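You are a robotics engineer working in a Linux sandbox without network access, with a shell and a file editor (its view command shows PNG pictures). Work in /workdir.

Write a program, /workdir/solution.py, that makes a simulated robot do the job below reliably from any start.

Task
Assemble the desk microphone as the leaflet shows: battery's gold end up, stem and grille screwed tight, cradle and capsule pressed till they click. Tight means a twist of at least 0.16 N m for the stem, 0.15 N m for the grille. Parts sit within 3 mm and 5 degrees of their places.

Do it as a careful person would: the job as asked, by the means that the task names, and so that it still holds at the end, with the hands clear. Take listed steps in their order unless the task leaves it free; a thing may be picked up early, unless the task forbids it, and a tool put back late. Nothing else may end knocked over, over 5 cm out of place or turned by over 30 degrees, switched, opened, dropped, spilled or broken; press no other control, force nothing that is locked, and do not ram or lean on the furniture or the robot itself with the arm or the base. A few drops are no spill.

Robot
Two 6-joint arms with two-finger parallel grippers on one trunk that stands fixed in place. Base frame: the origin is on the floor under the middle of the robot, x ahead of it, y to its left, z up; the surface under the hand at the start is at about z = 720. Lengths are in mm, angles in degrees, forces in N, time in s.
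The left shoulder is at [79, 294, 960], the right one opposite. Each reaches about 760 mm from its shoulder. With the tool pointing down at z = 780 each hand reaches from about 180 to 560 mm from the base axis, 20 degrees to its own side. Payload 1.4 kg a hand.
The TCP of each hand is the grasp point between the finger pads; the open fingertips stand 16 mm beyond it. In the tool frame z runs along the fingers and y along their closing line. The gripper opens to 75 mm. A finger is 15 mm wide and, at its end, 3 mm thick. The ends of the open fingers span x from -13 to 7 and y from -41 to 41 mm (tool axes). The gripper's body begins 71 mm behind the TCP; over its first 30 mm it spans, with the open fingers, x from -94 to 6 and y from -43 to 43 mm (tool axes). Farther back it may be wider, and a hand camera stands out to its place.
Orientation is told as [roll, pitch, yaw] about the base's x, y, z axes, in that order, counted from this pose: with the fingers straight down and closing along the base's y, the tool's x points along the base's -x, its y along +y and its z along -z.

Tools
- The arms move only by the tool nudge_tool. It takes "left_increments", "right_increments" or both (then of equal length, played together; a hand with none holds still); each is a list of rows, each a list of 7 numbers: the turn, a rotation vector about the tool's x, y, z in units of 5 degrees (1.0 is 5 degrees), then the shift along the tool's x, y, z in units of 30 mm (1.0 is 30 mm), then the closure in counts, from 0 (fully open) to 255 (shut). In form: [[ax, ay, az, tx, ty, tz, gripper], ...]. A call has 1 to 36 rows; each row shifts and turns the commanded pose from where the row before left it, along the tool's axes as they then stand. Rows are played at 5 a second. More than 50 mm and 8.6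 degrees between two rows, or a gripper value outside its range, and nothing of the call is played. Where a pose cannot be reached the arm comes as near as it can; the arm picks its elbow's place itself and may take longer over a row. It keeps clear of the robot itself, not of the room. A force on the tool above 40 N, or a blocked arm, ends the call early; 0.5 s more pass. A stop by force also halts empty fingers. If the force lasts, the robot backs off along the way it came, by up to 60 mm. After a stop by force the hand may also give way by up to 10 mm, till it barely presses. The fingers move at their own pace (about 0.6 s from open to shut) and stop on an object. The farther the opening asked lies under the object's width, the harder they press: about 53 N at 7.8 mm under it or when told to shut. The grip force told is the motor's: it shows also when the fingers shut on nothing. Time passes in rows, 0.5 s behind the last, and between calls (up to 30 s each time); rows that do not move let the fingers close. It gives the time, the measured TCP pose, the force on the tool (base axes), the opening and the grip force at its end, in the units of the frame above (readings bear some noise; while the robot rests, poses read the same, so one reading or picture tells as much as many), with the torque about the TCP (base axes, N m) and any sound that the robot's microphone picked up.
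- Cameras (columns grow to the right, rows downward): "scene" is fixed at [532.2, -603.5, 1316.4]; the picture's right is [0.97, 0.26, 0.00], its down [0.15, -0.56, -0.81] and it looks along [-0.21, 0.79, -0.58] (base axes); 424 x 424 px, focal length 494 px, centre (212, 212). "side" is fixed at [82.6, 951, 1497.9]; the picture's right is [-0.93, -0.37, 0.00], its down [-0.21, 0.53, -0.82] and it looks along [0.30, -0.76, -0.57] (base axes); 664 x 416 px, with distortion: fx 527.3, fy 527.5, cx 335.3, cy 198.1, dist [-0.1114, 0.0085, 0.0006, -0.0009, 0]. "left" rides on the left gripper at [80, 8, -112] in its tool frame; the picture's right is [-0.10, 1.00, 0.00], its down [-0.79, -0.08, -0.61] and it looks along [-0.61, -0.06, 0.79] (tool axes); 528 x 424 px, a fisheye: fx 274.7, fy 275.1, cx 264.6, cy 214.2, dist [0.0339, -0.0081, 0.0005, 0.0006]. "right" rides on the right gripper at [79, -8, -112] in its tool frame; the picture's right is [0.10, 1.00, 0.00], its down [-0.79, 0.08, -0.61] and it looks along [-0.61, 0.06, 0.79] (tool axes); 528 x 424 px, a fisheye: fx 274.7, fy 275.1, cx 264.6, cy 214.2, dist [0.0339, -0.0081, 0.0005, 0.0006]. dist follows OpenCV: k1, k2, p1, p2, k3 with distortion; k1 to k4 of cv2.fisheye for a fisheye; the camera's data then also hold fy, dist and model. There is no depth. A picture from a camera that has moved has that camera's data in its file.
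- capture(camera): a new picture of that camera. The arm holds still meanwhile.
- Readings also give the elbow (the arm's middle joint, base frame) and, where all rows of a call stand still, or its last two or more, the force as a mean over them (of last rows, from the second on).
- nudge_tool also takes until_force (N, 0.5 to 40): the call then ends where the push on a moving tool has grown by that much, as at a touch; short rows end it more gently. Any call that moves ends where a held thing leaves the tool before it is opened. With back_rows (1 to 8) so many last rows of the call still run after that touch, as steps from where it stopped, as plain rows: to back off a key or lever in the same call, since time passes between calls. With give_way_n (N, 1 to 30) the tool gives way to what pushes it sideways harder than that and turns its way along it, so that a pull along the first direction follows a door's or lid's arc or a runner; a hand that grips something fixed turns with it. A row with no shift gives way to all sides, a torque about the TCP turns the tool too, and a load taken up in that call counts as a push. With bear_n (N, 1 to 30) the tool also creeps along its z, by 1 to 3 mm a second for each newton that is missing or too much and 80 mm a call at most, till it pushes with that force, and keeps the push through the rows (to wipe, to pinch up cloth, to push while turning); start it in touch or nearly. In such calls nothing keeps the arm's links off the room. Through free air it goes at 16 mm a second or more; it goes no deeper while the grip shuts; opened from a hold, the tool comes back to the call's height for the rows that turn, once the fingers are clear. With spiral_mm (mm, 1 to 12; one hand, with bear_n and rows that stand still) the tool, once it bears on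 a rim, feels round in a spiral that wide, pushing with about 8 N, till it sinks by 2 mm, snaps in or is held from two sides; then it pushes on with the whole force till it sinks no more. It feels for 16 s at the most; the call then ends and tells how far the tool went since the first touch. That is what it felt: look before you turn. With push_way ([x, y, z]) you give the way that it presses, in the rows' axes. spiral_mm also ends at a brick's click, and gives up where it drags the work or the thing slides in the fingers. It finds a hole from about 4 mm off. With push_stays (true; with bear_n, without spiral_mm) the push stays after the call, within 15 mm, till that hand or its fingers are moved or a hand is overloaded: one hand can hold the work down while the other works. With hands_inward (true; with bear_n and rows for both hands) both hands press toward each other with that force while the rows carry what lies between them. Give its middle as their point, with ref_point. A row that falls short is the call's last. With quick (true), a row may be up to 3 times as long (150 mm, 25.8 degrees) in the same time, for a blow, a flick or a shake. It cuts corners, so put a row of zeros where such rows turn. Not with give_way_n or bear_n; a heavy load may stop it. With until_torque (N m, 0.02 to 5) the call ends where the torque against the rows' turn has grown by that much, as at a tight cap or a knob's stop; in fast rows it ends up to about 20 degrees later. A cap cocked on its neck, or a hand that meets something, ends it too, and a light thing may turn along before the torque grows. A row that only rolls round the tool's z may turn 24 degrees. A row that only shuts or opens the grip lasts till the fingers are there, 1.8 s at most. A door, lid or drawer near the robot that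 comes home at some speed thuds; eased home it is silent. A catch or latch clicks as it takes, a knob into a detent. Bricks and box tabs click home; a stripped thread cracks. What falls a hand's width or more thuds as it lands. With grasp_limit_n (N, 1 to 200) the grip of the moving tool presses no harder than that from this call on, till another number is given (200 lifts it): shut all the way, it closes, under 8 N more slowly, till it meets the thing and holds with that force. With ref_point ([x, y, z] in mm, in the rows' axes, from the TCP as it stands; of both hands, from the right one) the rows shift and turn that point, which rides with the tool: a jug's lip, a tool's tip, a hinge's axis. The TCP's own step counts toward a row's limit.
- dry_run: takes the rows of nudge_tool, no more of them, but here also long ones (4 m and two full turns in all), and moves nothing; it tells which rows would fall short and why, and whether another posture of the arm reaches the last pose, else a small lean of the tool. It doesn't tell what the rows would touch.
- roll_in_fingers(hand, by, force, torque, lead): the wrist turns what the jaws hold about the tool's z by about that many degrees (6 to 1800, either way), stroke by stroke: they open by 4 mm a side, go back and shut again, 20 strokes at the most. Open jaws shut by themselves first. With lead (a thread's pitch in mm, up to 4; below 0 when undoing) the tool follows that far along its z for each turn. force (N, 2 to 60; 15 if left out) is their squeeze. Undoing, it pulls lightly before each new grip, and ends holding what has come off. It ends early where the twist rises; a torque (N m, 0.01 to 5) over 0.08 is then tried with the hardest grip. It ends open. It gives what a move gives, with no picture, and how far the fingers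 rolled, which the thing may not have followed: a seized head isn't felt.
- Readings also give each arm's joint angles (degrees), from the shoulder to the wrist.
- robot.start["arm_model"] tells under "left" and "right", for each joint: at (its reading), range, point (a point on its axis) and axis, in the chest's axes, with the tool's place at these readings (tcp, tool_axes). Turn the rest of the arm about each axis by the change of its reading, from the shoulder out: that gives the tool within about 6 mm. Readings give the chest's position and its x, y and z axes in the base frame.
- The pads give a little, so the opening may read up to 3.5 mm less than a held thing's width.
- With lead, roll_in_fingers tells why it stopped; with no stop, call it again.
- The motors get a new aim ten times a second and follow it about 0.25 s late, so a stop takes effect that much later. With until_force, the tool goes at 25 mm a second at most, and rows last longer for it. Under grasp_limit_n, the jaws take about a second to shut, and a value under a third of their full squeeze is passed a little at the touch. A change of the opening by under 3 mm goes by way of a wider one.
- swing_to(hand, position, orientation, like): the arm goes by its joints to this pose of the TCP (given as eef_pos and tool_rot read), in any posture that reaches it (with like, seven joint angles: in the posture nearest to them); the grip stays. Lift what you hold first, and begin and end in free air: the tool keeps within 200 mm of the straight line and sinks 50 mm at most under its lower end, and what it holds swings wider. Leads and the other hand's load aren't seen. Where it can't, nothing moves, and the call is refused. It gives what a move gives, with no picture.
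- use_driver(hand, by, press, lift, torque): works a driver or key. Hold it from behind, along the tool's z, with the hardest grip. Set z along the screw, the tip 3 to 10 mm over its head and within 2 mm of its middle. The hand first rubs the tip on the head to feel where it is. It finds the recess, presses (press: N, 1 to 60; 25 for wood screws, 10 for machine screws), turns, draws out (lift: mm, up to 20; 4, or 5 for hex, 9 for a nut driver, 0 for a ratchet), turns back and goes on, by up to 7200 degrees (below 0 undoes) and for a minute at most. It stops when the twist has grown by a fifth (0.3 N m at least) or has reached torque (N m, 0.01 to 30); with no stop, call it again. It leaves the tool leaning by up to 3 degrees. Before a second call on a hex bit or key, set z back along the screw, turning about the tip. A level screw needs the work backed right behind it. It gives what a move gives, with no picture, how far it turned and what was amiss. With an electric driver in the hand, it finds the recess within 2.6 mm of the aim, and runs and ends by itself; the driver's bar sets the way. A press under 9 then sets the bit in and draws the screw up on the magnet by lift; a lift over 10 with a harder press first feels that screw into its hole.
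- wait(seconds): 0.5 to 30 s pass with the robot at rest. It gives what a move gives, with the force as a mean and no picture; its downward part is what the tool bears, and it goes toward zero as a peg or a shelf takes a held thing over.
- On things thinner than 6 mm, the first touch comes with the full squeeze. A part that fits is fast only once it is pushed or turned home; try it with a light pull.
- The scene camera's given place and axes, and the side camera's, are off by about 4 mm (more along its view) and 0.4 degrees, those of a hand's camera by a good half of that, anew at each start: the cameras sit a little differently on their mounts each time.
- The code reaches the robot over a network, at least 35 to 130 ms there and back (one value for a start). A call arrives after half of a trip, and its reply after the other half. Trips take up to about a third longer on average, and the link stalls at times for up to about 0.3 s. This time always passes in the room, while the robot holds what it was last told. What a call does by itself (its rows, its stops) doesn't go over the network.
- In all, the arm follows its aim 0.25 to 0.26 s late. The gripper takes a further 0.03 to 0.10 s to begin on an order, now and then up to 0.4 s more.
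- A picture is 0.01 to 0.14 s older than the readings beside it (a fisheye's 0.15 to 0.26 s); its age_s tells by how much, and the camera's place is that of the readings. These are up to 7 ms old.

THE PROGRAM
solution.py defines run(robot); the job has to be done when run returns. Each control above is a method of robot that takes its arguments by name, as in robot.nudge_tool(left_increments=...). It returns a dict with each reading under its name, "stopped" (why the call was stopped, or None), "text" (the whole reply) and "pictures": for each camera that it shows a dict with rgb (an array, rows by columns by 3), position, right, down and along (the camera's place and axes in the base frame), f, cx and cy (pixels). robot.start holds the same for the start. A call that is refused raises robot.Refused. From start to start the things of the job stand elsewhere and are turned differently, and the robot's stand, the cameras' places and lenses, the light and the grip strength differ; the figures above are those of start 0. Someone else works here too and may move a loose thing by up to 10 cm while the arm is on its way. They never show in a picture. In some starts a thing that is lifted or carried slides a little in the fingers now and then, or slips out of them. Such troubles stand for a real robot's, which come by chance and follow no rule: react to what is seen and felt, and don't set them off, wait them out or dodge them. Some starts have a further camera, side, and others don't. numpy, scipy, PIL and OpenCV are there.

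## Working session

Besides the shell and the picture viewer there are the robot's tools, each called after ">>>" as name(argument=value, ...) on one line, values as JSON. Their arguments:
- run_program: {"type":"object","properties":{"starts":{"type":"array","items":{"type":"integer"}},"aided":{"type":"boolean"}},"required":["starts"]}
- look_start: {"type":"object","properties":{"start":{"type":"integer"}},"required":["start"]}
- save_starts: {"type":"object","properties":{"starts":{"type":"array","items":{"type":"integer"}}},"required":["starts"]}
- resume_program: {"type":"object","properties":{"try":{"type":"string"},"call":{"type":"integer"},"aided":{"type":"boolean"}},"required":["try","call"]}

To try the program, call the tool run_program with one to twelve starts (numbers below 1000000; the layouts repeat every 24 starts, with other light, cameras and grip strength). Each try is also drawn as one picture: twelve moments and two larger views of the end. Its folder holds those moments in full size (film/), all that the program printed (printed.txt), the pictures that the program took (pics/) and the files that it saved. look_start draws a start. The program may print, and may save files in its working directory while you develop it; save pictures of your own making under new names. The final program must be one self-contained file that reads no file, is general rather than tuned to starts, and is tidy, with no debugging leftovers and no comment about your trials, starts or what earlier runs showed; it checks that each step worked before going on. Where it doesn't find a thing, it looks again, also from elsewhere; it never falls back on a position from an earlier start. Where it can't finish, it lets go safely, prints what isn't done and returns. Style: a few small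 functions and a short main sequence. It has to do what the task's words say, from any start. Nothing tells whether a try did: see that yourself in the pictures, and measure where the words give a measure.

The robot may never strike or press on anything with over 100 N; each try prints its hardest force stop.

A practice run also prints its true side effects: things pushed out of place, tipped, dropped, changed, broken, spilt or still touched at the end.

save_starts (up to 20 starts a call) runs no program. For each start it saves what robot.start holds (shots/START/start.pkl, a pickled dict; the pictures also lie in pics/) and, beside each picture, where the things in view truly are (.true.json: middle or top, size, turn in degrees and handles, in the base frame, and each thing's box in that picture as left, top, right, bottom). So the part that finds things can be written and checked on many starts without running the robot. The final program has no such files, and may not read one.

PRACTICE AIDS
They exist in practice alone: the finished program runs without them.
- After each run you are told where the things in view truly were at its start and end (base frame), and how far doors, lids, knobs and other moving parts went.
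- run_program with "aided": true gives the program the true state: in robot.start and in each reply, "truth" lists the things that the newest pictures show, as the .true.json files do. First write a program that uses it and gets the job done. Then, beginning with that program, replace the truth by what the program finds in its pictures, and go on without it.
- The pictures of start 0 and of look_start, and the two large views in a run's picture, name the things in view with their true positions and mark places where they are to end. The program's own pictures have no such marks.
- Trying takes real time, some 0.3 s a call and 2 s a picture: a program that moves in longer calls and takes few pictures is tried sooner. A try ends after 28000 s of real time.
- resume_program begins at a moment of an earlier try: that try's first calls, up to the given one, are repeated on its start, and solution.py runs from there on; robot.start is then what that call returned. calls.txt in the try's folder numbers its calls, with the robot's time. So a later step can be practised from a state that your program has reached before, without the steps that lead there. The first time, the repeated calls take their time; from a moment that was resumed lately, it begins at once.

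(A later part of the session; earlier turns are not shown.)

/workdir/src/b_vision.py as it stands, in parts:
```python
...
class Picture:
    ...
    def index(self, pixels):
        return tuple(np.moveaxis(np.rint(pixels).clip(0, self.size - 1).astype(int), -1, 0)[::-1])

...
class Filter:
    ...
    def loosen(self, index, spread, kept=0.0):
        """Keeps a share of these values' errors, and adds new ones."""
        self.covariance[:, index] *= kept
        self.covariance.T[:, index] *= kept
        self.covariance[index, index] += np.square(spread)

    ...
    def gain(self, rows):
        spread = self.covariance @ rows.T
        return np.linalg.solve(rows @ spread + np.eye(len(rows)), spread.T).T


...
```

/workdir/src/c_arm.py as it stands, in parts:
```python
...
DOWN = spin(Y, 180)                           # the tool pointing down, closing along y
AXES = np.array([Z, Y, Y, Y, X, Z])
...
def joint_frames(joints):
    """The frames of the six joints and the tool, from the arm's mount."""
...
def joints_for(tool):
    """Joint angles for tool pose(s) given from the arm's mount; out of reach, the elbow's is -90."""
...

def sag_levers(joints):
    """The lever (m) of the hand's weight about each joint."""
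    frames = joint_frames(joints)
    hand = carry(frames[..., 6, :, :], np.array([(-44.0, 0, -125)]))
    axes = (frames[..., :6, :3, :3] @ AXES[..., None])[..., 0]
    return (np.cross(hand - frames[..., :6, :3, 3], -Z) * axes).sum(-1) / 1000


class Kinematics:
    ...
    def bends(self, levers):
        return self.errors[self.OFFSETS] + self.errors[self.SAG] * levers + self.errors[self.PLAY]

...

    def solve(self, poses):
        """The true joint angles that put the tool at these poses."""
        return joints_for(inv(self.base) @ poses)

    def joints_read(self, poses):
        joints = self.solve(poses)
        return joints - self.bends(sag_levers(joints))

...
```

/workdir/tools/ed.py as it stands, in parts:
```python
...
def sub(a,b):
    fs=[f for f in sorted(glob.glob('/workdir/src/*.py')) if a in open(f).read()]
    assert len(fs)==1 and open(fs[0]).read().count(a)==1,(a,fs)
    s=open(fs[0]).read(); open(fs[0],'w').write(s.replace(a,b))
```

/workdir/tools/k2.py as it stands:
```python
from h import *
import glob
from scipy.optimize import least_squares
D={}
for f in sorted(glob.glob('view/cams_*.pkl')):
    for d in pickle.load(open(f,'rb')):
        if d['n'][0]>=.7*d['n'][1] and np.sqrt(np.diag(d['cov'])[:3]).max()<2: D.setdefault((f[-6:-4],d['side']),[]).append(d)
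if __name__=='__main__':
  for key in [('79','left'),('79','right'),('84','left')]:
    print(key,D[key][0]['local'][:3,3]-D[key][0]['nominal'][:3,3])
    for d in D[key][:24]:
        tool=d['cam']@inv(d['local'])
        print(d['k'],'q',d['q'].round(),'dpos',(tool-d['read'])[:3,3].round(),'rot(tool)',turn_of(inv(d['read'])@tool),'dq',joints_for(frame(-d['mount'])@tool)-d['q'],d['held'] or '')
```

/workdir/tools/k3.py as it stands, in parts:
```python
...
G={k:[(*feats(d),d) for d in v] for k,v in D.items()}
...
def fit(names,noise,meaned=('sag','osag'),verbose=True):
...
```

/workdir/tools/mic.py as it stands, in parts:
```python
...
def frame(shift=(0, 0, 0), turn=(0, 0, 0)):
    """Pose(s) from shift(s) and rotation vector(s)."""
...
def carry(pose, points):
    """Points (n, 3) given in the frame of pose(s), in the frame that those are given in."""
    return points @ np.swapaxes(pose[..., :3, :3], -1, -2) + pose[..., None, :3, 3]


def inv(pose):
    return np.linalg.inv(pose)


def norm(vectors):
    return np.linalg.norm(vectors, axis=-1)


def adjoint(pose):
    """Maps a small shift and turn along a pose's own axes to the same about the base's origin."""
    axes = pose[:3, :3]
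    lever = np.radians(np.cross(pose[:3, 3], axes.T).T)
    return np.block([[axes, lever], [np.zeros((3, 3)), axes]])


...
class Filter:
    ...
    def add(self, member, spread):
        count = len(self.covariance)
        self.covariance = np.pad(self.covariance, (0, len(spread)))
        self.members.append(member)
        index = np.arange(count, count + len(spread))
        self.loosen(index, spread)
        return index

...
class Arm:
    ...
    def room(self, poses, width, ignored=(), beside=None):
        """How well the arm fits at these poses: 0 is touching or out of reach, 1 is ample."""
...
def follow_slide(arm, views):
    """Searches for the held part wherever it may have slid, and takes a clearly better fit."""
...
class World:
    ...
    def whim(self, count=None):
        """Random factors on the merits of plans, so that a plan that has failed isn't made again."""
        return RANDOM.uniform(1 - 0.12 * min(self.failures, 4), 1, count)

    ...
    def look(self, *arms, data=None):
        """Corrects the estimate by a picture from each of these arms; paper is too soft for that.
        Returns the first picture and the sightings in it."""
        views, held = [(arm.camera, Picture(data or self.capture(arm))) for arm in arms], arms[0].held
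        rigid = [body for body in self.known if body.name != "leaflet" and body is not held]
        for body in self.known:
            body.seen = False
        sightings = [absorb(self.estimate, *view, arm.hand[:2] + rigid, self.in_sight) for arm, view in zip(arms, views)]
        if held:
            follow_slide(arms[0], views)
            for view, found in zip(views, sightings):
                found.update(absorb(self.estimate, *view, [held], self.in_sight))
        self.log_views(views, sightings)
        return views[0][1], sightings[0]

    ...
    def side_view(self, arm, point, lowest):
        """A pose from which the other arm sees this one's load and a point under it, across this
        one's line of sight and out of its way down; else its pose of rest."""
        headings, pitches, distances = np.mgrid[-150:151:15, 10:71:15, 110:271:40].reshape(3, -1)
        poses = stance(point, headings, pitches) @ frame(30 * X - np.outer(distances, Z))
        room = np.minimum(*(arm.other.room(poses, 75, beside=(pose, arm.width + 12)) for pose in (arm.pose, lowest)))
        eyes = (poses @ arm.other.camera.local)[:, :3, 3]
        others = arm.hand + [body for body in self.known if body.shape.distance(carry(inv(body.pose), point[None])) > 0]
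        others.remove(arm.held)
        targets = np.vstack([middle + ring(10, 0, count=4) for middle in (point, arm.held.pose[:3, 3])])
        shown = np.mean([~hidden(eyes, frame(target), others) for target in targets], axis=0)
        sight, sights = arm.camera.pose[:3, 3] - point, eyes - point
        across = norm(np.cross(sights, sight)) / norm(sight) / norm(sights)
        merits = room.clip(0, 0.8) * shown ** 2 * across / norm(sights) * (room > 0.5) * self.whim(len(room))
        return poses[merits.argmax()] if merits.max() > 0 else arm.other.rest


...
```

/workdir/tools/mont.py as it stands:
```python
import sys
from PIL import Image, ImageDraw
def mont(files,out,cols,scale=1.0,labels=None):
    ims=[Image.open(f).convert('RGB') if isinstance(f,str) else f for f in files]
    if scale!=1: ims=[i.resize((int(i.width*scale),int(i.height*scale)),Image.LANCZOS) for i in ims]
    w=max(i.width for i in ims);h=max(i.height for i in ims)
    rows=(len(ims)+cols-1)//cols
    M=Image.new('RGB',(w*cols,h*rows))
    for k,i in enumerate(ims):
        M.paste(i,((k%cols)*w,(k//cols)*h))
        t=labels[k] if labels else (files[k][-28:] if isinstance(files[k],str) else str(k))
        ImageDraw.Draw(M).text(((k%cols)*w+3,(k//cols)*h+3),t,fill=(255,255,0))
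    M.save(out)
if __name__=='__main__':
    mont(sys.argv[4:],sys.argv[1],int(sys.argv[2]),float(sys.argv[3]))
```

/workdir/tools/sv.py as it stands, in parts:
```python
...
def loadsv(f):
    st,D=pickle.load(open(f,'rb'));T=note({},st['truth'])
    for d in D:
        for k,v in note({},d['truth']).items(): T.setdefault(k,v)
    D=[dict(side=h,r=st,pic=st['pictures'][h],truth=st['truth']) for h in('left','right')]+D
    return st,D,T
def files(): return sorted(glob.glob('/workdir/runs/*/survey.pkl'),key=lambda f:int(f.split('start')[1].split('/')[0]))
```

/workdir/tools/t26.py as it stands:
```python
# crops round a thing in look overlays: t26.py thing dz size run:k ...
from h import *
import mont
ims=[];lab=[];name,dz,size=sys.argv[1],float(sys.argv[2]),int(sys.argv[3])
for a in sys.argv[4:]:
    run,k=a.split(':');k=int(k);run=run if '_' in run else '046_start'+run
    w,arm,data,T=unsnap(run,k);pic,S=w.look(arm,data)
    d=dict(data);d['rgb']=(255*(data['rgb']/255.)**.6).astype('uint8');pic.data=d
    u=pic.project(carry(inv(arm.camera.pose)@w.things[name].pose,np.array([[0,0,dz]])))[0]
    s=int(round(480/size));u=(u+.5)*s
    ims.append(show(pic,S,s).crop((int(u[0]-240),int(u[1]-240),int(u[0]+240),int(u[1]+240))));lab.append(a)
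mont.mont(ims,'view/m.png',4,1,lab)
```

```bash
cd /workdir && cat > tools/k5.py <<'E'
from k3 import *
import k3
NO=['off','ori','shift']
for k,v in G.items():
    for f,y,d in v:
        lev=sag_levers(d['q']);full=f['off']
        f['tanh']=(full*np.tanh(lev/.015))[:,3:5]
        F=joint_frames(d['q']);tl=[(np.cross(F[6][:3,3]-p[:3,3],-Z)@(p[:3,:3]@a))/1000 for p,a in zip(F,AXES)]
        f['tcpsag']=(full*tl)[:,1:6]
        f['load']=(full*tl)[:,1:5]*{'body':1,'stem':.3,'grille':.2,'cradle':.2}.get(d['held'],0)
        f['elb']=full[:,1:2]*F[2][0,3]/1000 if 0 else full[:,1:2]*np.hypot(*F[2][:2,3])*np.sign(d['q'][1])/1000
        f['twist']=np.c_[full[:,0]*0]
        A=adjoint(inv(d['read']@d['nominal']));Fm=frame(d['mount'])@F
        hand=carry(Fm[6],np.array([(-44.,0,-125)]))[0]
        cols=[]
        for j in (1,2,3):
            ax=np.array([Fm[0][:3,0]]).T[:,0];P=frame(Fm[j][:3,3]);cols.append(A@adjoint(P)[:,3:]@ax*(np.cross(hand-Fm[j][:3,3],-Z)@ax)/1000)
        f['twist']=np.array(cols).T
M=('off','sag','shift','brotf','tanh','tcpsag','load','elb','twist')
if __name__=='__main__':
  L=np.array([sag_levers(d['q']) for v in G.values() for f,y,d in v]);print(np.percentile(L,[0,2,10,50,90,98,100],axis=0)*1000)
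  for ex in [['tanh'],['tcpsag'],['load'],['elb'],['twist'],['tanh','tcpsag','load','elb','twist']]:
    fit(['off','sag','shift','brotf']+ex+['cam'],NO,meaned=M)
E
time tools/py tools/k5.py
```

```text
[[  0.  183.   60.5 -52.9 -38.9  -0. ]
 [  0.  247.1 185.4 -13.2 -30.4  -0. ]
 [  0.  304.  215.   -3.3 -12.   -0. ]
 [  0.  409.1 265.   32.5   0.    0. ]
 [  0.  482.6 308.5  68.3   9.4   0. ]
 [  0.  509.6 320.7  85.7  24.2   0. ]
 [  0.  560.1 338.3  90.7  31.1   0. ]]
== ['off', 'sag', 'shift', 'brotf', 'tanh', 'cam'] ['off', 'ori', 'shift'] nll -979.2
   off [0.24, 0.16, 0.34, 2.11, 1.12, 2.76] mean [-0.01, 0.12, -0.01, 0.0, 0.2, -0.08]
   sag [1.0, 0.17, 0.26, 0.01, 0.18, 1.0] mean [0.0, 1.22, 0.28, 2.58, -2.85, 0.0]
   shift [9.74, 2.31, 1.73] mean [-0.53, -0.69, -2.29]
   brotf [0.14, 0.28, 0.24] mean [0.03, -0.88, -0.01]
   tanh [0.08, 0.0] mean [0.1, 0.39]
   noise off [0.1, 0.0, 0.0, 0.0, 0.0, 0.0]
   noise ori [0.03, 0.03, 0.03, 0.03, 0.1, 0.0]
   noise shift [0.34, 0.35, 0.41]
== ['off', 'sag', 'shift', 'brotf', 'tcpsag', 'cam'] ['off', 'ori', 'shift'] nll -937.4
   off [0.23, 0.16, 0.35, 2.14, 1.12, 2.77] mean [-0.01, 0.14, -0.06, 0.06, 0.21, -0.08]
   sag [1.0, 0.0, 0.2, 1.38, 2.55, 1.0] mean [0.0, 2.69, -1.81, 5.06, 11.73, 0.0]
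   shift [9.84, 2.35, 1.69] mean [-0.75, -0.74, -2.09]
   brotf [0.14, 0.28, 0.23] mean [0.02, -0.88, -0.01]
   tcpsag [0.2, 0.0, 0.54, 0.4, 5.88] mean [-1.49, 2.13, -1.19, 0.34, 5.19]
   noise off [0.1, 0.0, 0.0, 0.0, 0.0, 0.0]
   noise ori [0.03, 0.03, 0.03, 0.03, 0.1, 0.0]
   noise shift [0.38, 0.38, 0.4]
== ['off', 'sag', 'shift', 'brotf', 'load', 'cam'] ['off', 'ori', 'shift'] nll -936.6
   off [0.23, 0.18, 0.35, 2.13, 1.12, 2.75] mean [-0.01, 0.15, -0.05, 0.02, 0.21, -0.08]
   sag [1.0, 0.14, 0.12, 1.48, 1.74, 1.0] mean [0.0, 1.15, 0.35, 3.73, 12.85, 0.0]
   shift [9.74, 2.33, 1.83] mean [-0.53, -0.74, -2.3]
   brotf [0.14, 0.29, 0.23] mean [0.02, -0.87, -0.01]
   load [0.0, 0.0, 0.0, 0.27] mean [0.13, -0.19, 0.73, 3.29]
   noise off [0.1, 0.0, 0.0, 0.0, 0.0, 0.0]
   noise ori [0.03, 0.03, 0.03, 0.03, 0.1, 0.0]
   noise shift [0.37, 0.37, 0.41]
== ['off', 'sag', 'shift', 'brotf', 'elb', 'cam'] ['off', 'ori', 'shift'] nll -937.7
   off [0.23, 0.14, 0.36, 2.12, 1.12, 2.75] mean [-0.01, 0.44, -0.27, -0.05, 0.22, -0.09]
   sag [1.0, 0.0, 0.03, 1.53, 2.69, 1.0] mean [0.0, -0.03, 1.52, 3.56, 13.02, 0.0]
   shift [9.76, 2.35, 1.73] mean [-0.44, -0.79, -1.71]
   brotf [0.15, 0.27, 0.23] mean [0.02, -0.87, -0.01]
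   elb [0.34] mean [1.18]
   noise off [0.1, 0.0, 0.0, 0.0, 0.0, 0.0]
   noise ori [0.03, 0.03, 0.03, 0.03, 0.1, 0.0]
   noise shift [0.36, 0.38, 0.41]
== ['off', 'sag', 'shift', 'brotf', 'twist', 'cam'] ['off', 'ori', 'shift'] nll -936.4
   off [0.23, 0.16, 0.35, 2.11, 1.12, 2.73] mean [-0.02, 0.15, -0.05, 0.04, 0.21, -0.08]
   sag [1.0, 0.14, 0.02, 1.62, 3.72, 1.0] mean [0.0, 1.16, 0.35, 3.73, 14.18, 0.0]
   shift [9.74, 2.39, 1.61] mean [-0.5, -0.78, -2.49]
   brotf [0.14, 0.27, 0.23] mean [0.02, -0.87, -0.02]
   twist [0.3, 4.35, 0.34] mean [1.67, -0.69, -2.4]
   noise off [0.1, 0.0, 0.0, 0.0, 0.0, 0.0]
   noise ori [0.03, 0.03, 0.03, 0.03, 0.11, 0.0]
   noise shift [0.36, 0.37, 0.42]
== ['off', 'sag', 'shift', 'brotf', 'tanh', 'tcpsag', 'load', 'elb', 'twist', 'cam'] ['off', 'ori', 'shift'] nll -1021.0
   off [0.23, 0.13, 0.36, 2.09, 1.1, 2.74] mean [-0.02, 0.46, -0.26, -0.08, 0.21, -0.08]
   sag [1.0, 0.01, 0.24, 0.27, 0.79, 1.0] mean [0.0, 0.1, 0.53, 0.99, -1.91, 0.0]
   shift [9.77, 2.41, 1.41] mean [-0.3, -0.75, -1.71]
   brotf [0.15, 0.27, 0.23] mean [0.03, -0.87, -0.02]
   tanh [0.09, 0.02] mean [0.1, 0.35]
   tcpsag [0.17, 0.01, 0.06, 0.75, 7.33] mean [-0.27, 1.06, -0.04, 0.94, 2.23]
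   load [0.0, 0.0, 0.03, 0.4] mean [0.12, -0.13, 0.61, 2.65]
   elb [0.34] mean [1.35]
   twist [0.48, 4.03, 0.43] mean [-0.59, 0.33, -2.71]
   noise off [0.1, 0.0, 0.0, 0.0, 0.0, 0.0]
   noise ori [0.03, 0.02, 0.02, 0.02, 0.09, 0.0]
   noise shift [0.3, 0.35, 0.38]
real	0m25.733s
user	0m24.723s
sys	0m0.984s
```

```bash
cd /workdir && cp -r src src_old7 && grep -n "kin\.\(errors\|levers\|bends\|SAG\|SHIFT\|base\|mount\|frames\)\|sag_levers" src/*.py tools/dv.py tools/p1.py tools/p3.py | grep -v "^src/c_arm" | cut -c1-160; cat tools/ed.py tools/build.sh tools/st.sh tools/lg.sh; cat tools/p1.py
```

```text
src/d_move.py:41:        self.rest = stance((230, 1.35 * self.kin.mount[1], 985), 0)
src/d_move.py:66:        frames = self.kin.base @ joint_frames(self.kin.solve(poses))
src/d_move.py:161:        return self.kin.base @ joint_frames(start + np.outer(shares, end - start))[:, 6]
src/d_move.py:175:            inward = (self.kin.mount - end[:3, 3]) * (1, 1, 0)
src/f_world.py:151:            radial = np.degrees(np.arctan2(*(point - arm.kin.mount)[1::-1]))
tools/dv.py:40:    pickle.dump((K,[a.kin.mount for a in w.arms]),open('K.pkl','wb'))
import glob
def sub(a,b):
    fs=[f for f in sorted(glob.glob('/workdir/src/*.py')) if a in open(f).read()]
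    assert len(fs)==1 and open(fs[0]).read().count(a)==1,(a,fs)
    s=open(fs[0]).read(); open(fs[0],'w').write(s.replace(a,b))
cd /workdir; cat src/[a-z]_*.py > tools/mic.py
# usage: st.sh rundirs...   (troubles and end state)
cd /workdir; for r in "$@"; do echo "## $r"; grep -E '^(stem|cradle|body|battery|capsule|sleeve|grille|shield):|^Stopped|^Not done|^The |^calls|Error|  File|heard: [^s]|END grille-' runs/$r/log.txt | sed 's/; the commanded pose is now the measured one//' | cut -c1-200 | uniq -c | sed 's/^ *1 //; s/  */ /g'; grep '^END' runs/$r/log.txt | grep true | sed 's/END \(...\)[a-z]* true/\1/; s/ yaw.*//; s/  */ /g; s/\[ /[/; s/ \]/]/; s/tilt/t/' | tr '\n' ';'; echo; done
# usage: lg.sh rundir [from-part [to-part]]   (short log: no stroke looks)
cd /workdir; awk -v a="$2" -v b="$3" '/=====/{ if (a!="" && $0 ~ a) on=1; if (b!="" && $0 ~ b) on=0 } (a==""||on){print}' runs/$1/log.txt | sed 's/ miss: / /; s/  */ /g; s/\[ /[/g; s/ \]/]/g; s/\.\([] ]\)/\1/g; s/; the commanded pose is now the measured one//' | cut -c1-${W:-190}
import sys; sys.path.insert(0,'/workdir/tools')
from sv import *
from multiprocessing import Pool
C=pickle.load(open('view/c7.pkl','rb'))
def desc(w,b,arm,grip):
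    if arm is None: return 'NONE'
    p=b.pose@grip.local; z=p[:3,2]; return '%s%.0f'%(arm.side[0].upper(),np.degrees(np.arccos(-z[2].clip(-1,1)))*np.sign(-p[2,0]))+('w' if grip.width==60 else '')
def job(i):
    st,D,T=loadsv(files()[i]);w=World(Fake(st));init(w,T);P=w.things
    if not P['next leaflet'].known: P['next leaflet'].put(None,P['holder'].pose@frame([-419,169,0]),[0]*6)
    w.bare=C[i][1].copy();w.bare[w.clearance(CELLS+25*Z)<14]=0;w.from_clutter=CELL*distance_transform_edt(cv2.blur(w.bare,(2,2))>-.5)
    s='%2d'%i;t0=time.time()
    for n,part in PARTS.items():
        b=P[n];room,arm,grip=plan_grip(w,b,seat_of(w,n,part.rest)[None],part.entry-part.rest+LIFT)
        s+='|%s %.2f %s'%(n[:3],room,desc(w,b,arm,grip))
        b.put(P[part.mate],inv(P[part.mate].pose)@seat_of(w,n,part.seat),[0]*6)
        if n in('stem','grille'):
            r=plan_strokes(b,w.arms,part.grip+2,170);s+=' S[%s%d %d %.1f]'%(r[1].side[0] if r[1] else '-',r[2],r[3]-r[4],r[0])
        if n=='grille':
            h=plan_steadying(w,P['body'],b)
            if h[0]: r=h[3];z=(P['body'].pose@h[2].local)[:3,2];s+=' H[%s h%d %.1f; p%d %d..%d]'%(h[1].side[0],np.degrees(np.arctan2(z[1],z[0])).round(),h[0],r[2],r[3],r[4])
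            else: s+=' H[NONE]'
    return s+' %.0fs'%(time.time()-t0)
if __name__=='__main__':
    for r in Pool(2).imap(job,list(map(int,sys.argv[1:])) or range(24)): print(r,flush=True)
```

```bash
cd /workdir && cat > tools/k6.py <<'E'
from k3 import *
NO=['off','ori','shift']
M=('off','sag','shift','brotf','tanh')
for sc,hx,hz in [(.015,-44,-125),(.005,-44,-125),(.002,-44,-125),(.005,-30,-125),(.005,-20,-110)]:
  for k,v in G.items():
    for f,y,d in v:
        q=joints_for(frame(-d['mount'])@d['cam']@inv(d['local']));q=d['q']+np.median([joints_for(frame(-e['mount'])@e['cam']@inv(e['local']))-e['q'] for _,_,e in v],axis=0)*[0,0,0,0,1,1]
        q[3]+=np.median([(joints_for(frame(-e['mount'])@e['cam']@inv(e['local']))-e['q'])[1:4].sum() for _,_,e in v])
        F=joint_frames(q);hand=carry(F[6],np.array([(hx,0,hz)],float))[0]
        lev=np.array([(np.cross(hand-p[:3,3],-Z)@(p[:3,:3]@a))/1000 for p,a in zip(F,AXES)])
        f['tanh']=(f['off']*np.tanh(lev/sc))[:,3:6];f['sag']=f['off']*lev
  print(sc,hx,hz)
  fit(['off','sag','shift','brotf','tanh','cam'],NO,meaned=M)
E
time tools/py tools/k6.py | grep -v noise
```

```text
0.015 -44 -125
== ['off', 'sag', 'shift', 'brotf', 'tanh', 'cam'] ['off', 'ori', 'shift'] nll -974.9
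   off [0.24, 0.17, 0.34, 2.14, 1.13, 2.75] mean [-0.01, 0.12, 0.01, 0.0, 0.2, -0.08]
   sag [1.0, 0.14, 0.09, 0.02, 0.16, 1.0] mean [0.0, 1.22, 0.24, 2.49, -3.4, 0.0]
   shift [9.74, 2.3, 1.69] mean [-0.53, -0.7, -2.32]
   brotf [0.14, 0.28, 0.24] mean [0.02, -0.88, -0.01]
   tanh [0.06, 0.0, 1.0] mean [0.1, 0.4, 0.0]
0.005 -44 -125
== ['off', 'sag', 'shift', 'brotf', 'tanh', 'cam'] ['off', 'ori', 'shift'] nll -972.2
   off [0.23, 0.14, 0.34, 2.15, 1.13, 2.76] mean [-0.01, 0.15, -0.0, -0.01, 0.2, -0.08]
   sag [1.0, 0.15, 0.07, 0.39, 0.61, 1.0] mean [0.0, 1.2, 0.25, 2.99, 5.85, -0.0]
   shift [9.77, 2.33, 1.75] mean [-0.31, -0.71, -2.26]
   brotf [0.15, 0.27, 0.23] mean [0.03, -0.89, -0.01]
   tanh [0.04, 0.05, 1.0] mean [0.08, 0.13, -0.0]
0.002 -44 -125
== ['off', 'sag', 'shift', 'brotf', 'tanh', 'cam'] ['off', 'ori', 'shift'] nll -962.5
   off [0.23, 0.11, 0.35, 2.13, 1.13, 2.73] mean [-0.01, 0.16, -0.02, 0.0, 0.21, -0.08]
   sag [1.0, 0.16, 0.1, 0.84, 1.11, 1.0] mean [0.0, 1.18, 0.27, 3.3, 8.29, -0.0]
   shift [9.88, 2.33, 1.81] mean [-0.31, -0.73, -2.26]
   brotf [0.15, 0.25, 0.23] mean [0.02, -0.89, -0.01]
   tanh [0.03, 0.05, 1.0] mean [0.05, 0.09, -0.0]
0.005 -30 -125
== ['off', 'sag', 'shift', 'brotf', 'tanh', 'cam'] ['off', 'ori', 'shift'] nll -938.9
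   off [0.24, 0.12, 0.35, 2.13, 1.13, 2.75] mean [-0.02, 0.12, -0.0, -0.02, 0.2, -0.08]
   sag [1.0, 0.19, 0.27, 1.33, 1.5, 0.98] mean [0.0, 1.22, 0.3, 2.82, 7.52, -0.01]
   shift [9.62, 2.31, 1.76] mean [-0.39, -0.71, -2.27]
   brotf [0.15, 0.26, 0.24] mean [0.03, -0.88, -0.02]
   tanh [0.04, 0.06, 0.01] mean [0.04, 0.05, 0.14]
0.005 -20 -110
== ['off', 'sag', 'shift', 'brotf', 'tanh', 'cam'] ['off', 'ori', 'shift'] nll -920.5
   off [0.24, 0.14, 0.36, 2.14, 1.13, 2.75] mean [-0.01, 0.16, -0.04, 0.01, 0.21, -0.08]
   sag [1.0, 0.17, 0.04, 1.2, 0.49, 0.98] mean [0.0, 1.15, 0.35, 2.35, 6.62, -0.01]
   shift [9.74, 2.29, 1.77] mean [-0.34, -0.69, -2.21]
   brotf [0.15, 0.27, 0.24] mean [0.03, -0.87, -0.01]
   tanh [0.03, 0.06, 0.01] mean [0.03, 0.02, 0.11]
real	0m33.926s
user	0m32.957s
sys	0m0.879s
```

```bash
cd /workdir && tools/py - <<'E'
import sys; sys.path.insert(0,'/workdir/tools')
from ed import sub
s=open('/workdir/src/c_arm.py').read()
a=s.index('def sag_levers');b=s.index('    def solve(')
s=s[:a]+'''def sags(joints):
    """How far the hand's weight bends each joint and takes up its backlash."""
    frames = joint_frames(joints)
    hand = carry(frames[..., 6, :, :], np.array([(-44.0, 0, -125)]))
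    axes = (frames[..., :6, :3, :3] @ AXES[..., None])[..., 0]
    levers = (np.cross(hand - frames[..., :6, :3, 3], -Z) * axes).sum(-1)
    return levers * (0, 1.2, 0.25, 2.5, 0, 0) / 1000 + np.tanh(levers / 15) * (0, 0.12, 0, 0.1, 0.3, 0)


class Kinematics:
    """An arm's estimated errors: its joints' offsets and play, and its mount's shift and turn."""

    OFFSETS, PLAY, SHIFT, TURN = slice(0, 6), slice(6, 12), slice(12, 15), slice(15, 18)
    PLAY_SPREAD = np.array([0.17, 0.09, 0.12, 0.25, 0.3, 0.25])

    def __init__(self, side, estimate, start):
        self.side, self.estimate = side, estimate
        swivel, shoulder = np.array(start["arm_model"][side]["point"][:2]) + start["chest position"]
        self.mount, self.joints = np.array([*swivel[:2], shoulder[2]]), np.zeros(6)
        self.errors = np.r_[np.zeros(12), 0, 0, -2.3, 0, -0.9, 0]
        self.index = estimate.add(self, np.r_[0.3, 0.3, 0.45, 3.3, 1.7, 3.5, self.PLAY_SPREAD, 15, 5, 3, 0.2, 0.35, 0.3])
        self.take(start)
        rows = (adjoint(inv(self.pose)) @ self.motion())[:3] / 4      # a hanging tool's place reads well
        estimate.covariance -= estimate.gain(rows) @ rows @ estimate.covariance

    def take(self, reading):
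        axes = Rotation.from_euler("xyz", reading[f"{self.side}_tool_rot"], degrees=True)
        self.read = frame(reading[f"{self.side}_eef_pos"], axes.as_rotvec(degrees=True)) @ DOWN
        joints = joints_for(frame(-self.mount) @ self.read)
        kept = 1 / (1 + abs(joints - self.joints) / 4)
        self.joints, self.sags = joints, sags(joints + self.errors[self.OFFSETS])
        self.errors[self.PLAY] *= kept
        self.estimate.loosen(self.index[self.PLAY], self.PLAY_SPREAD * np.sqrt(1 - kept ** 2), kept)
        self.nudge(0)

    def doubt(self, times):
        self.estimate.loosen(self.index[self.PLAY], times * self.PLAY_SPREAD, 1)

    def nudge(self, step):
        self.errors += step
        self.base = frame(self.mount + self.errors[self.SHIFT], self.errors[self.TURN])
        self.offsets = self.errors[self.OFFSETS] + self.errors[self.PLAY]
        self.frames = self.base @ joint_frames(self.joints + self.offsets + self.sags)
        self.pose = self.frames[6]

    def motion(self):
        turns = np.array([adjoint(pose)[:, 3:] @ axis for pose, axis in zip(self.frames, AXES)]).T
        motion = np.zeros((6, len(self.estimate.covariance)))
        motion[:, self.index] = np.hstack([turns, turns, adjoint(self.base)])
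        return motion

'''+s[b:]
open('/workdir/src/c_arm.py','w').write(s)
sub('return joints - self.bends(sag_levers(joints))','return joints - self.offsets - sags(joints)')
sub('''        if held:
            follow_slide(arms[0], views)
            for view, found in zip(views, sightings):
                found.update''','''        if held:
            near = [body for body in rigid if norm((body.pose - held.pose)[:2, 3]) < 120]
            trusted = views[:1 + any(body in near and sighting.seen for body, sighting in sightings[-1].items())]
            follow_slide(arms[0], trusted)
            for view, found in zip(trusted, sightings):
                found.update''')
sub('''        merits = room.clip(0, 0.8) * shown ** 2 * across / norm(sights) * (room > 0.5) * self.whim(len(room))
''','''        fit = (room > 0.5) & (sights[:, 2] > 0.42 * norm(sights))
        merits = fit * room.clip(0, 0.8) * shown ** 2 * across / norm(sights) * self.whim(len(room))
''')
sub("np.mgrid[-150:151:15, 10:71:15, 110:271:40]","np.mgrid[-150:151:15, 0:51:10, 110:271:40]")
E
sh tools/build.sh; sed -i 's/w.look(arm,data)/w.look(arm,data=data)/' tools/t26.py; cat tools/sv.py | head -30; ls shots | wc -l; cat tools/t20.py | head -40
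```

```text
import sys; sys.path.insert(0,'/workdir/tools')
from h import *
import glob
def loadsv(f):
    st,D=pickle.load(open(f,'rb'));T=note({},st['truth'])
    for d in D:
        for k,v in note({},d['truth']).items(): T.setdefault(k,v)
    D=[dict(side=h,r=st,pic=st['pictures'][h],truth=st['truth']) for h in('left','right')]+D
    return st,D,T
def files(): return sorted(glob.glob('/workdir/runs/*/survey.pkl'),key=lambda f:int(f.split('start')[1].split('/')[0]))
24
from h import *
for run in('042_start54','042_start58'):
    D,mount=pickle.load(open('runs/%s/D.pkl'%run,'rb'))
    J=lambda p:joints_for(frame(-mount)@p)
    rows=[]
    for i in range(0,len(D),2):
        k,c,m0=D[i][:3];m1=D[i+1][2]
        rows.append((k,c,m0,m1,D[i][4],D[i+1][4]))
    for kind in('long','small','down','up'):
        R=[r for r in rows if r[0]==kind]
        e0=np.array([(r[2]-r[1])[:3,3] for r in R]);e1=np.array([(r[3]-r[1])[:3,3] for r in R])
        print(run,kind,'err at end mean',e0.mean(0),'sd',e0.std(0),'after wait',e1.mean(0),e1.std(0),'settle',np.percentile(norm(e1-e0),[50,90,100]))
    for p in range(4):
        R=rows[39*p:39*p+39]
        print(' down/up dz',np.array([(r[3]-r[1])[2,3] for r in R[23:]]),'\n   dx',np.array([(r[3]-r[1])[0,3] for r in R[23:]]),'\n   dy',np.array([(r[3]-r[1])[1,3] for r in R[23:]]),'\n   Fz',np.array([r[4][2] for r in R[23:]]))
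```

```bash
cd /workdir && cat tools/c7.py; echo ----; cat tools/c8.py | head -30; echo ----; cat tools/p3.py
```

```text
import sys; sys.path.insert(0,'/workdir/tools')
from sv import *
from multiprocessing import Pool
def job(i):
    st,D,T=loadsv(files()[i]);w=World(Fake(st));out=[];first={};t0=time.time();logs=[]
    def log(b,present,best,pose,s):
        key=next(k for k,v in w.things.items() if v is b)
        if b.name=='leaflet':
            if best>max(NEEDED[b.name],present+.1) and NAMES[key] in T and 0: out.append('pic%d %s %.2f -> %.2f %s'%(j,key,present,best,(inv(true_pose(T,key))@true_pose(T,'holder')@inv(w.things['holder'].pose)@pose)[:2,3]))
        elif b.known and (best>NEEDED[b.name] or (s>.7 and present<NEEDED[b.name]-.45)): out.append('pic%d RE %s present %.2f best %.2f share %s d %s'%(j,key,present,best,'%.2f'%s,pose is not None and (pose-b.pose)[:2,3]))
    w.log=log;ims=[]
    for j,d in enumerate(D):
        w.take(d['r']);a=w.arms[d['side']=='right'];pic,S=w.survey(a,d['pic'])
        for k,b in w.things.items():
            if b.known: first.setdefault(k,j)
    s='%2d %4.0fs '%(i,time.time()-t0)
    for k,b in w.things.items():
        if not b.known: s+=' %s:--'%k[:4]
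        elif NAMES[k] in T:
            e=inv(true_pose(T,k))@b.pose
            if b.name=='leaflet': e=inv(true_pose(T,k))@true_pose(T,'holder')@b.local
            s+=' %s:%d/%.0f'%(k[:4],first[k],norm(e[:2,3]))+('[%.0f]'%e[1,3] if b.name=='leaflet' else '')+('/%.0f'%abs(turn_of(e)[2]) if b.freedom[5] else '')
        else: s+=' %s:%d'%(k[:4],first[k])
    return '\n    '.join([s]+out),w.bare,logs
if __name__=='__main__':
    I=list(map(int,sys.argv[1:])) or range(24);R=[]
    for r in Pool(2).imap(job,I): print(r[0],flush=True);R.append(r)
    pickle.dump(R,open('view/c7.pkl','wb'))
    from mont import mont
    mont([Image.fromarray((r[1][::-1,::-1]*127+128).astype(np.uint8)) for r in R],'view/a.png',6,2.4)
----
import sys; sys.path.insert(0,'/workdir/tools')
from sv import *
from mont import mont
def overlay(w,a,pic,s=1.5):
    S={}
    for b in a.hand[:2]+w.known:
        g=Sighting(b,a.camera,pic,[o for o in a.hand+w.known if not o.name==b.name=='hand']);g.seen=True
        if len(g.points): S[b]=g
    return show(pic,S,s)
if __name__=='__main__':
  ims=[];lab=[]
  for arg in sys.argv[1:]:
    i,js=arg.split(':');i=int(i);js=list(map(int,js.split(',')))
    st,D,T=loadsv(files()[i]);w=World(Fake(st))
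    def log(b,present,best,pose,s):
        if b.name=='leaflet' and pose is not None: print(i,j,'%.2f %.2f'%(present,best),(inv(w.things['holder'].pose)@pose)[:2,3],turn_of(inv(w.things['holder'].pose)@pose)[2].round())
    w.log=log
    for j,d in enumerate(D[:max(js)+1]):
        w.take(d['r']);a=w.arms[d['side']=='right'];pic,S=w.survey(a,d['pic'])
        if j in js: ims.append(overlay(w,a,pic));lab.append('%d %d'%(i,j))
  mont(ims,'view/a.png',2,1,lab)
----
import sys; sys.path.insert(0,'/workdir/tools')
from p2 import *
for arg in sys.argv[1:]:
    i,n=arg.split(':');w=world(int(i),n);b=w.things[n];part=PARTS[n]
    print(arg,'at',b.pose[:2,3],'leaflet frame',(inv(w.things['leaflet'].pose)@b.pose)[:2,3],{k:(t.pose-b.pose)[:2,3] for k,t in w.things.items() if t is not b and norm((t.pose-b.pose)[:2,3])<140 and t.parent is None})
    for rise,lead,side in((0,8,0),(6,8,0),(10,8,0),(6,12,0),(10,12,0),(6,12,5),(6,12,-5)):
      R=[]
      for arm in w.arms:
        for pitch in np.arange(-45,66,3):
                hs=np.arange(0,360,4.);tool=b.pose@grip_at(part.grip+rise,pitch,hs,lead)@frame(side*X)
                r=arm.room(tool,part.width+11,[b],(arm.other.rest,75))
                r[arm.kin.slack(tool)<0]=-9;k=r.argmax();R.append((r[k],arm,pitch,rise,hs[k],tool[k]))
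      for arm in w.arms:
        r,arm,p,rise,h,t=max((x for x in R if x[1] is arm),key=lambda x:x[0])
        if r>-1: print('   %.2f %s p%d +%d lead%d x%d h%.0f'%(r,arm.side,p,rise,lead,side,np.degrees(np.arctan2(-t[0,1],t[1,1]))),why(w,arm,t,part.width+11,b),'| back %.2f up %.2f'%tuple(arm.room(np.array([t@frame(-45*Z),raised(t,45)]),part.width+11,[b],(arm.other.rest,75))))
```

```bash
cd /workdir && cp view/c7.pkl view/c7_old.pkl && sed -i 's/pic,S=w.survey(a,d\[.pic.\])/w.survey(a,d["pic"])/; s/w=World(Fake(st));out/w=World(Fake(st));w.capture=lambda a:d["pic"];out/' tools/c7.py && time tools/py tools/c7.py 2>&1 | cut -c1-220
```

```text
 0    9s  foot:0/4/0 hold:0/4/0 leaf:0/6[0]/1 body:2/5 crad:0/3 gril:2/6 slee:0/6 caps:0/5 batt:0/4 stem:0/6 shie:0/4 next:0/4[-4]/2
 1   10s  foot:0/6/0 hold:0/4/0 leaf:1/2[1]/0 body:1/4 crad:0/4 gril:4/7 slee:4/7 caps:1/7 batt:0/6 stem:0/4 shie:0/4 next:0/5[-2]/3
 2    9s  foot:0/2/1 hold:3/2/1 leaf:3/9[-3]/1 body:0/5 crad:0/2 gril:5/5 slee:0/5 caps:0/1 batt:0/2 stem:-- shie:3/2 next:4
 3    8s  foot:0/1/0 hold:0/3/0 leaf:0/5[-2]/0 body:0/3 crad:1/3 gril:1/1 slee:0/3 caps:0/2 batt:0/2 stem:0/2 shie:0/3 next:0/20[-7]/4
 4    7s  foot:0/5/1 hold:0/3/1 leaf:0/3[-1]/0 body:0/6 crad:0/4 gril:0/5 slee:0/6 caps:0/6 batt:0/4 stem:0/3 shie:0/3 next:0/1[0]/2
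 5    9s  foot:0/3/0 hold:0/3/0 leaf:0/3[-1]/1 body:1/5 crad:1/3 gril:0/4 slee:0/4 caps:0/3 batt:0/5 stem:0/3 shie:0/3 next:0/6[1]/0
 6    7s  foot:1/5/0 hold:0/4/0 leaf:0/7[7]/1 body:1/5 crad:0/3 gril:0/5 slee:0/5 caps:0/4 batt:0/4 stem:0/3 shie:0/4 next:0
 7    9s  foot:1/2/0 hold:3/1/0 leaf:3/7[-1]/1 body:0/8 crad:0/1 gril:5/4 slee:0/3 caps:1/1 batt:1/1 stem:0/2 shie:3/1 next:4/2[-2]/0
    pic1 RE sleeve present 0.78 best 1.43 share 0.36 d [-13.8  12. ]
 8   11s  foot:4/3/0 hold:0/4/0 leaf:0/41[-0]/1 body:0/3 crad:0/4 gril:2/2 slee:2/1 caps:4/2 batt:0/4 stem:4/4 shie:0/4 next:0/3[1]/1
 9    9s  foot:0/4/1 hold:0/3/1 leaf:0/4[3]/0 body:0/5 crad:0/2 gril:0/4 slee:0/3 caps:1/7 batt:0/3 stem:3/2 shie:0/3 next:0/2[0]/0
10    9s  foot:3/5/1 hold:0/6/0 leaf:0/3[-3]/0 body:0/5 crad:0/4 gril:1/6 slee:0/4 caps:0/4 batt:0/4 stem:0/5 shie:0/6 next:0
    pic2 RE grille present 1.08 best 1.30 share 0.63 d [ 77.  -32.9]
11    8s  foot:0/3/0 hold:0/3/0 leaf:0/11[10]/2 body:0/4 crad:0/2 gril:0/3 slee:0/4 caps:2/4 batt:0/2 stem:0/2 shie:0/3 next:0/4[-2]/0
12   12s  foot:4/3/0 hold:0/2/0 leaf:0/6[-1]/0 body:1/2 crad:4/4 gril:2/2 slee:0/2 caps:0/2 batt:0/2 stem:0/2 shie:0/2 next:0
13   10s  foot:1/1/0 hold:1/2/0 leaf:1/3[1]/2 body:1/1 crad:3/2 gril:1/1 slee:1/1 caps:0/2 batt:0/3 stem:1/2 shie:1/2 next:1/5[-4]/2
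14    9s  foot:0/3/0 hold:0/2/0 leaf:0/3[2]/1 body:0/3 crad:1/4 gril:1/2 slee:0/3 caps:1/3 batt:0/3 stem:0/4 shie:0/2 next:0/4[0]/1
15    7s  foot:0/1/0 hold:4/2/0 leaf:4/8[-2]/1 body:1/2 crad:0/1 gril:0/1 slee:1/1 caps:0/1 batt:0/2 stem:-- shie:4/1 next:4
    pic4 RE stem present 0.38 best 1.09 share 0.94 d [-107.8   56.3]
16   11s  foot:0/4/1 hold:0/2/1 leaf:0/7[-5]/2 body:1/2 crad:0/3 gril:-- slee:0/3 caps:2/1 batt:0/4 stem:0/2 shie:0/2 next:1/9[-7]/4
17    9s  foot:2/3/0 hold:3/2/0 leaf:3/7[-2]/1 body:0/4 crad:0/2 gril:0/4 slee:0/3 caps:0/4 batt:1/3 stem:0/2 shie:3/2 next:4
18    9s  foot:0/7/0 hold:4/7/0 leaf:4/4[-3]/0 body:0/6 crad:0/7 gril:1/6 slee:0/7 caps:0/6 batt:0/7 stem:0/7 shie:4/7 next:4/6[5]/0
19    8s  foot:0/4/0 hold:0/3/0 leaf:0/4[1]/0 body:0/3 crad:0/3 gril:1/4 slee:0/4 caps:0/3 batt:0/4 stem:0/2 shie:0/3 next:0/4[2]/0
20   10s  foot:0/2/1 hold:0/2/0 leaf:0/4[-0]/3 body:0/5 crad:0/3 gril:2/5 slee:0/5 caps:0/6 batt:0/1 stem:0/1 shie:0/2 next:0/5[-1]/3
21   10s  foot:0/1/0 hold:0/2/0 leaf:0/3[-3]/0 body:0/2 crad:0/2 gril:2/2 slee:0/2 caps:1/1 batt:0/2 stem:0/0 shie:0/2 next:0/7[-4]/0
22    9s  foot:2/6/1 hold:3/5/1 leaf:4/4[-0]/1 body:0/4 crad:0/4 gril:0/7 slee:0/6 caps:0/3 batt:0/6 stem:0/4 shie:3/5 next:3/1[1]/1
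23    9s  foot:0/2/1 hold:0/3/1 leaf:0/6[-1]/1 body:0/2 crad:0/4 gril:0/2 slee:0/1 caps:0/3 batt:0/2 stem:0/2 shie:0/3 next:0/5[0]/1
real	1m49.326s
user	3m26.512s
sys	0m7.876s
```

```bash
cd /workdir && time tools/py tools/p1.py 2>&1 | cut -c1-260; tools/py - <<'E'
import sys; sys.path.insert(0,'/workdir/tools')
from sv import *
st,D,T=loadsv(files()[1])
print({k:(np.round(v['centre'][:2]).tolist()) for k,v in T.items()})
print(st['arm_model']['right'])
E
```

```text
 0|ste 0.89 R22 S[l0 170 3.6]|cra 0.97 L0|bod 0.83 L22|bat 0.61 L54|cap 0.90 R12|sle 0.89 R22|gri 0.88 R22 S[l0 170 3.6] H[r h-10 0.8; p0 10..-30]|shi 0.84 L22 9s
 1|ste 0.86 L22 S[l30 65 1.4]|cra 0.83 L22|bod 0.82 L32|bat 0.82 L32|cap 0.75 L32|sle 0.00 R60|gri 0.65 R51 S[l30 90 1.6] H[r h90 0.3; p40 -65..-85]|shi 0.82 L32 4s
 2|ste 0.28 L46 S[r30 120 1.9]|cra 0.82 L32|bod 0.82 R32|bat 0.69 L51|cap 0.79 R32|sle 0.78 R32|gri 0.77 R40 S[l30 80 1.5] H[r h100 0.4; p40 -60..-90]|shi 0.72 L26w 6s
 3|ste 0.82 L32 S[l0 170 3.6]|cra 0.97 L0|bod 0.92 L0|bat 0.88 R22|cap 0.86 R22|sle 0.67 L-12|gri 0.96 L0 S[l0 170 3.6] H[l h-70 0.5; p40 130..90]|shi 0.97 L0 7s
 4|ste 0.93 R0 S[l0 170 3.6]|cra 0.97 L0|bod 0.97 R0|bat 0.89 R12|cap 0.95 R0|sle 0.94 R12|gri 0.95 R12 S[r0 170 3.6] H[l h0 0.6; p0 20..-25]|shi 0.90 L12 7s
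 5|ste 0.97 L0 S[r10 170 3.2]|cra 0.78 L-25|bod 0.97 R0|bat 0.97 R0|cap 0.66 L-25|sle 0.95 R12|gri 0.73 R-35 S[r0 170 3.6] H[l h-70 0.5; p40 130..90]|shi 0.97 L0 6s
 6|ste 0.91 L0 S[l10 145 2.9]|cra 0.89 L0|bod 0.78 R32|bat 0.80 L32|cap 0.85 L22|sle 0.34 L-35|gri 0.82 L32 S[l20 100 2.1] H[r h100 0.4; p40 -55..-100]|shi 0.66 L35w 5s
 7|ste 0.97 L0 S[r0 170 3.5]|cra 0.97 L0|bod 0.97 R0|bat 0.89 R0|cap 0.83 R-12|sle 0.94 R0|gri 0.95 R12 S[r0 170 3.6] H[l h0 0.8; p0 20..-20]|shi 0.73 R46 6s
 8|ste 0.91 L0 S[l10 115 2.6]|cra 0.92 L0|bod 0.82 L32|bat 0.87 L22|cap 0.24 L54|sle 0.60 R46|gri 0.72 R46 S[l20 115 2.2] H[r h90 0.4; p40 -70..-100]|shi 0.89 L22 5s
 9|ste 0.82 L32 S[r0 105 2.8]|cra 0.91 R12|bod 0.97 R0|bat 0.48 L-42|cap 0.93 R12|sle 0.92 R12|gri 0.89 R12 S[r10 170 3.1] H[r h100 0.5; p40 -55..-100]|shi 0.77 L40 5s
10|ste 0.85 L22 S[l30 110 1.8]|cra 0.82 L32|bod 0.77 L40|bat 0.80 L32|cap 0.78 L32|sle 0.75 L40|gri 0.72 R46 S[l30 80 1.5] H[r h100 0.3; p40 -55..-85]|shi 0.67 L32w 5s
11|ste 0.92 L0 S[r10 170 3.1]|cra 0.64 R46|bod 0.89 R22|bat 0.85 L22|cap 0.79 R32|sle 0.82 R32|gri 0.82 R32 S[l20 100 2.1] H[r h100 0.5; p40 -60..-100]|shi 0.72 L26w 6s
12|ste 0.95 L12 S[l10 85 2.2]|cra 0.83 L22|bod 0.81 L32|bat 0.89 L22|cap 0.86 L22|sle 0.89 L22|gri 0.82 L32 S[l20 160 2.6] H[r h100 0.5; p40 -60..-100]|shi 0.82 L22 4s
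13|ste 0.91 R0 S[r0 170 3.6]|cra 0.49 L51|bod 0.97 R0|bat 0.74 L40|cap 0.96 R0|sle 0.75 R-12|gri 0.86 R0 S[r0 170 3.6] H[l h0 0.8; p0 20..-20]|shi 0.77 L40 8s
14|ste 0.71 R-25 S[l0 50 1.9]|cra 0.97 L0|bod 0.84 R-12|bat 0.97 R0|cap 0.87 R12|sle 0.89 R0|gri 0.89 L-12 S[l0 170 3.6] H[r h90 0.5; p40 -70..-110]|shi 0.96 L0 5s
15|ste 0.76 L40 S[l20 115 2.2]|cra 0.88 L22|bod 0.77 R40|bat 0.82 L32|cap 0.79 L32|sle 0.82 L32|gri 0.82 L32 S[l30 110 1.8] H[r h100 0.4; p40 -55..-90]|shi 0.74 L22w 4s
16|ste 0.97 R0 S[r0 170 3.6]|cra 0.84 R22|bod 0.85 R22|bat 0.73 L46|cap 0.74 R40|sle 0.97 R0|gri 0.89 R0 S[r0 170 3.6] H[l h0 0.8; p0 20..-20]|shi 0.64 R57 6s
17|ste 0.69 L40 S[l20 75 1.7]|cra 0.81 L32|bod 0.82 L32|bat 0.80 L32|cap 0.69 L46|sle 0.78 L32|gri 0.75 L40 S[l30 80 1.5] H[r h90 0.3; p40 -65..-80]|shi 0.61 L35w 5s
18|ste 0.33 R54 S[r10 170 3.1]|cra 0.89 L0|bod 0.97 R0|bat 0.89 R-12|cap 0.93 R12|sle 0.89 R22|gri 0.89 R22 S[r10 170 3.1] H[r h100 0.4; p40 -55..-100]|shi 0.91 L12 8s
19|ste 0.95 R12 S[r10 170 3.1]|cra 0.96 R0|bod 0.93 R0|bat 0.76 L40|cap 0.86 R22|sle 0.89 R22|gri 0.89 R22 S[r20 165 2.6] H[l h20 0.3; p10 30..10]|shi 0.77 L40 4s
20|ste 0.80 L22 S[l0 145 3.3]|cra 0.97 L0|bod 0.82 L32|bat 0.94 L0|cap 0.74 R40|sle 0.87 L22|gri 0.73 L46 S[l0 170 3.6] H[r h-10 0.8; p0 10..-30]|shi 0.74 L22w 6s
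21|ste 0.97 R0 S[r0 170 3.6]|cra 0.87 L22|bod 0.84 R22|bat 0.89 R22|cap 0.89 R0|sle 0.92 R0|gri 0.95 R12 S[r0 170 3.6] H[l h20 0.6; p0 45..0]|shi 0.85 L22 6s
22|ste 0.97 R0 S[r10 170 3.1]|cra 0.97 R0|bod 0.97 R0|bat 0.16 R46|cap 0.91 R0|sle 0.92 R12|gri 0.90 R12 S[r10 170 3.1] H[r h90 0.3; p50 -55..-80]|shi 0.72 R26w 5s
23|ste 0.97 R0 S[r10 170 3.2]|cra 0.97 L0|bod 0.95 L12|bat 0.95 R12|cap 0.76 R32|sle 0.95 L12|gri 0.95 R12 S[l0 170 3.6] H[r h0 0.7; p0 20..-20]|shi 0.88 L22 8s
{'cast foot': [543.0, 82.0], 'microphone body': [414.0, 32.0], 'battery': [456.0, -56.0], 'foam sleeve': [730.0, -31.0], 'pop shield': [431.0, 206.0], 'stem': [406.0, 113.0], 'shock cradle': [312.0, 143.0], 'capsule': [562.0, -21.0], 'grille': [631.0, -70.0], 'link plug': [315.0, 336.0], 'camera bracket': [193.0, 302.0], 'lock pin': [233.0, 424.0], 'leaflet': [642.0, 232.0], 'leaflet2': [253.0, 621.0], 'gripper body': [-33.0, 603.0], 'padded finger': [2.0, 681.0]}
{'at': [32.44, 18.14, 0.0, 88.39, 73.55, 90.13, 32.28], 'range': [[-148.0, 173.0], [-88.0, 118.0], [0.0, 0.0], [2.0, 175.0], [-88.0, 88.0], [2.0, 178.0], [-118.0, 118.0]], 'point': [[60.0, -300.0, -40.9], [76.9, -289.2, 0.0], [76.9, -289.2, 0.0], [146.2, -245.2, 250.9], [358.9, -110.0, 238.7], [392.1, -88.9, 164.7], [358.8, -110.2, 129.4]], 'axis': [[0.0, 0.0, 1.0], [-0.5365, 0.8439, 0.0], [0.0, 0.0, 0.0], [-0.5365, 0.8439, 0.0], [-0.5365, 0.8439, 0.0], [-0.8439, -0.5365, 0.0013], [0.0002, -0.0026, -1.0]], 'slides': [False, False, False, False, False, False, False], 'tcp': [314.8, -110.6, -1.6], 'tool_axes': [[-1.0, -0.0028, -0.0002], [-0.0028, 1.0, -0.0026], [0.0002, -0.0026, -1.0]]}
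real	1m12.998s
user	2m18.388s
sys	0m0.546s
```

>>> save_starts(starts=[25,49,73])

```text
shots/25: start.pkl, pics/000_scene.true.json, pics/000_right.true.json, pics/000_left.true.json, pics/000_side.true.json
shots/49: start.pkl, pics/000_scene.true.json, pics/000_right.true.json, pics/000_left.true.json, pics/000_side.true.json
shots/73: start.pkl, pics/000_scene.true.json, pics/000_right.true.json, pics/000_left.true.json, pics/000_side.true.json
```

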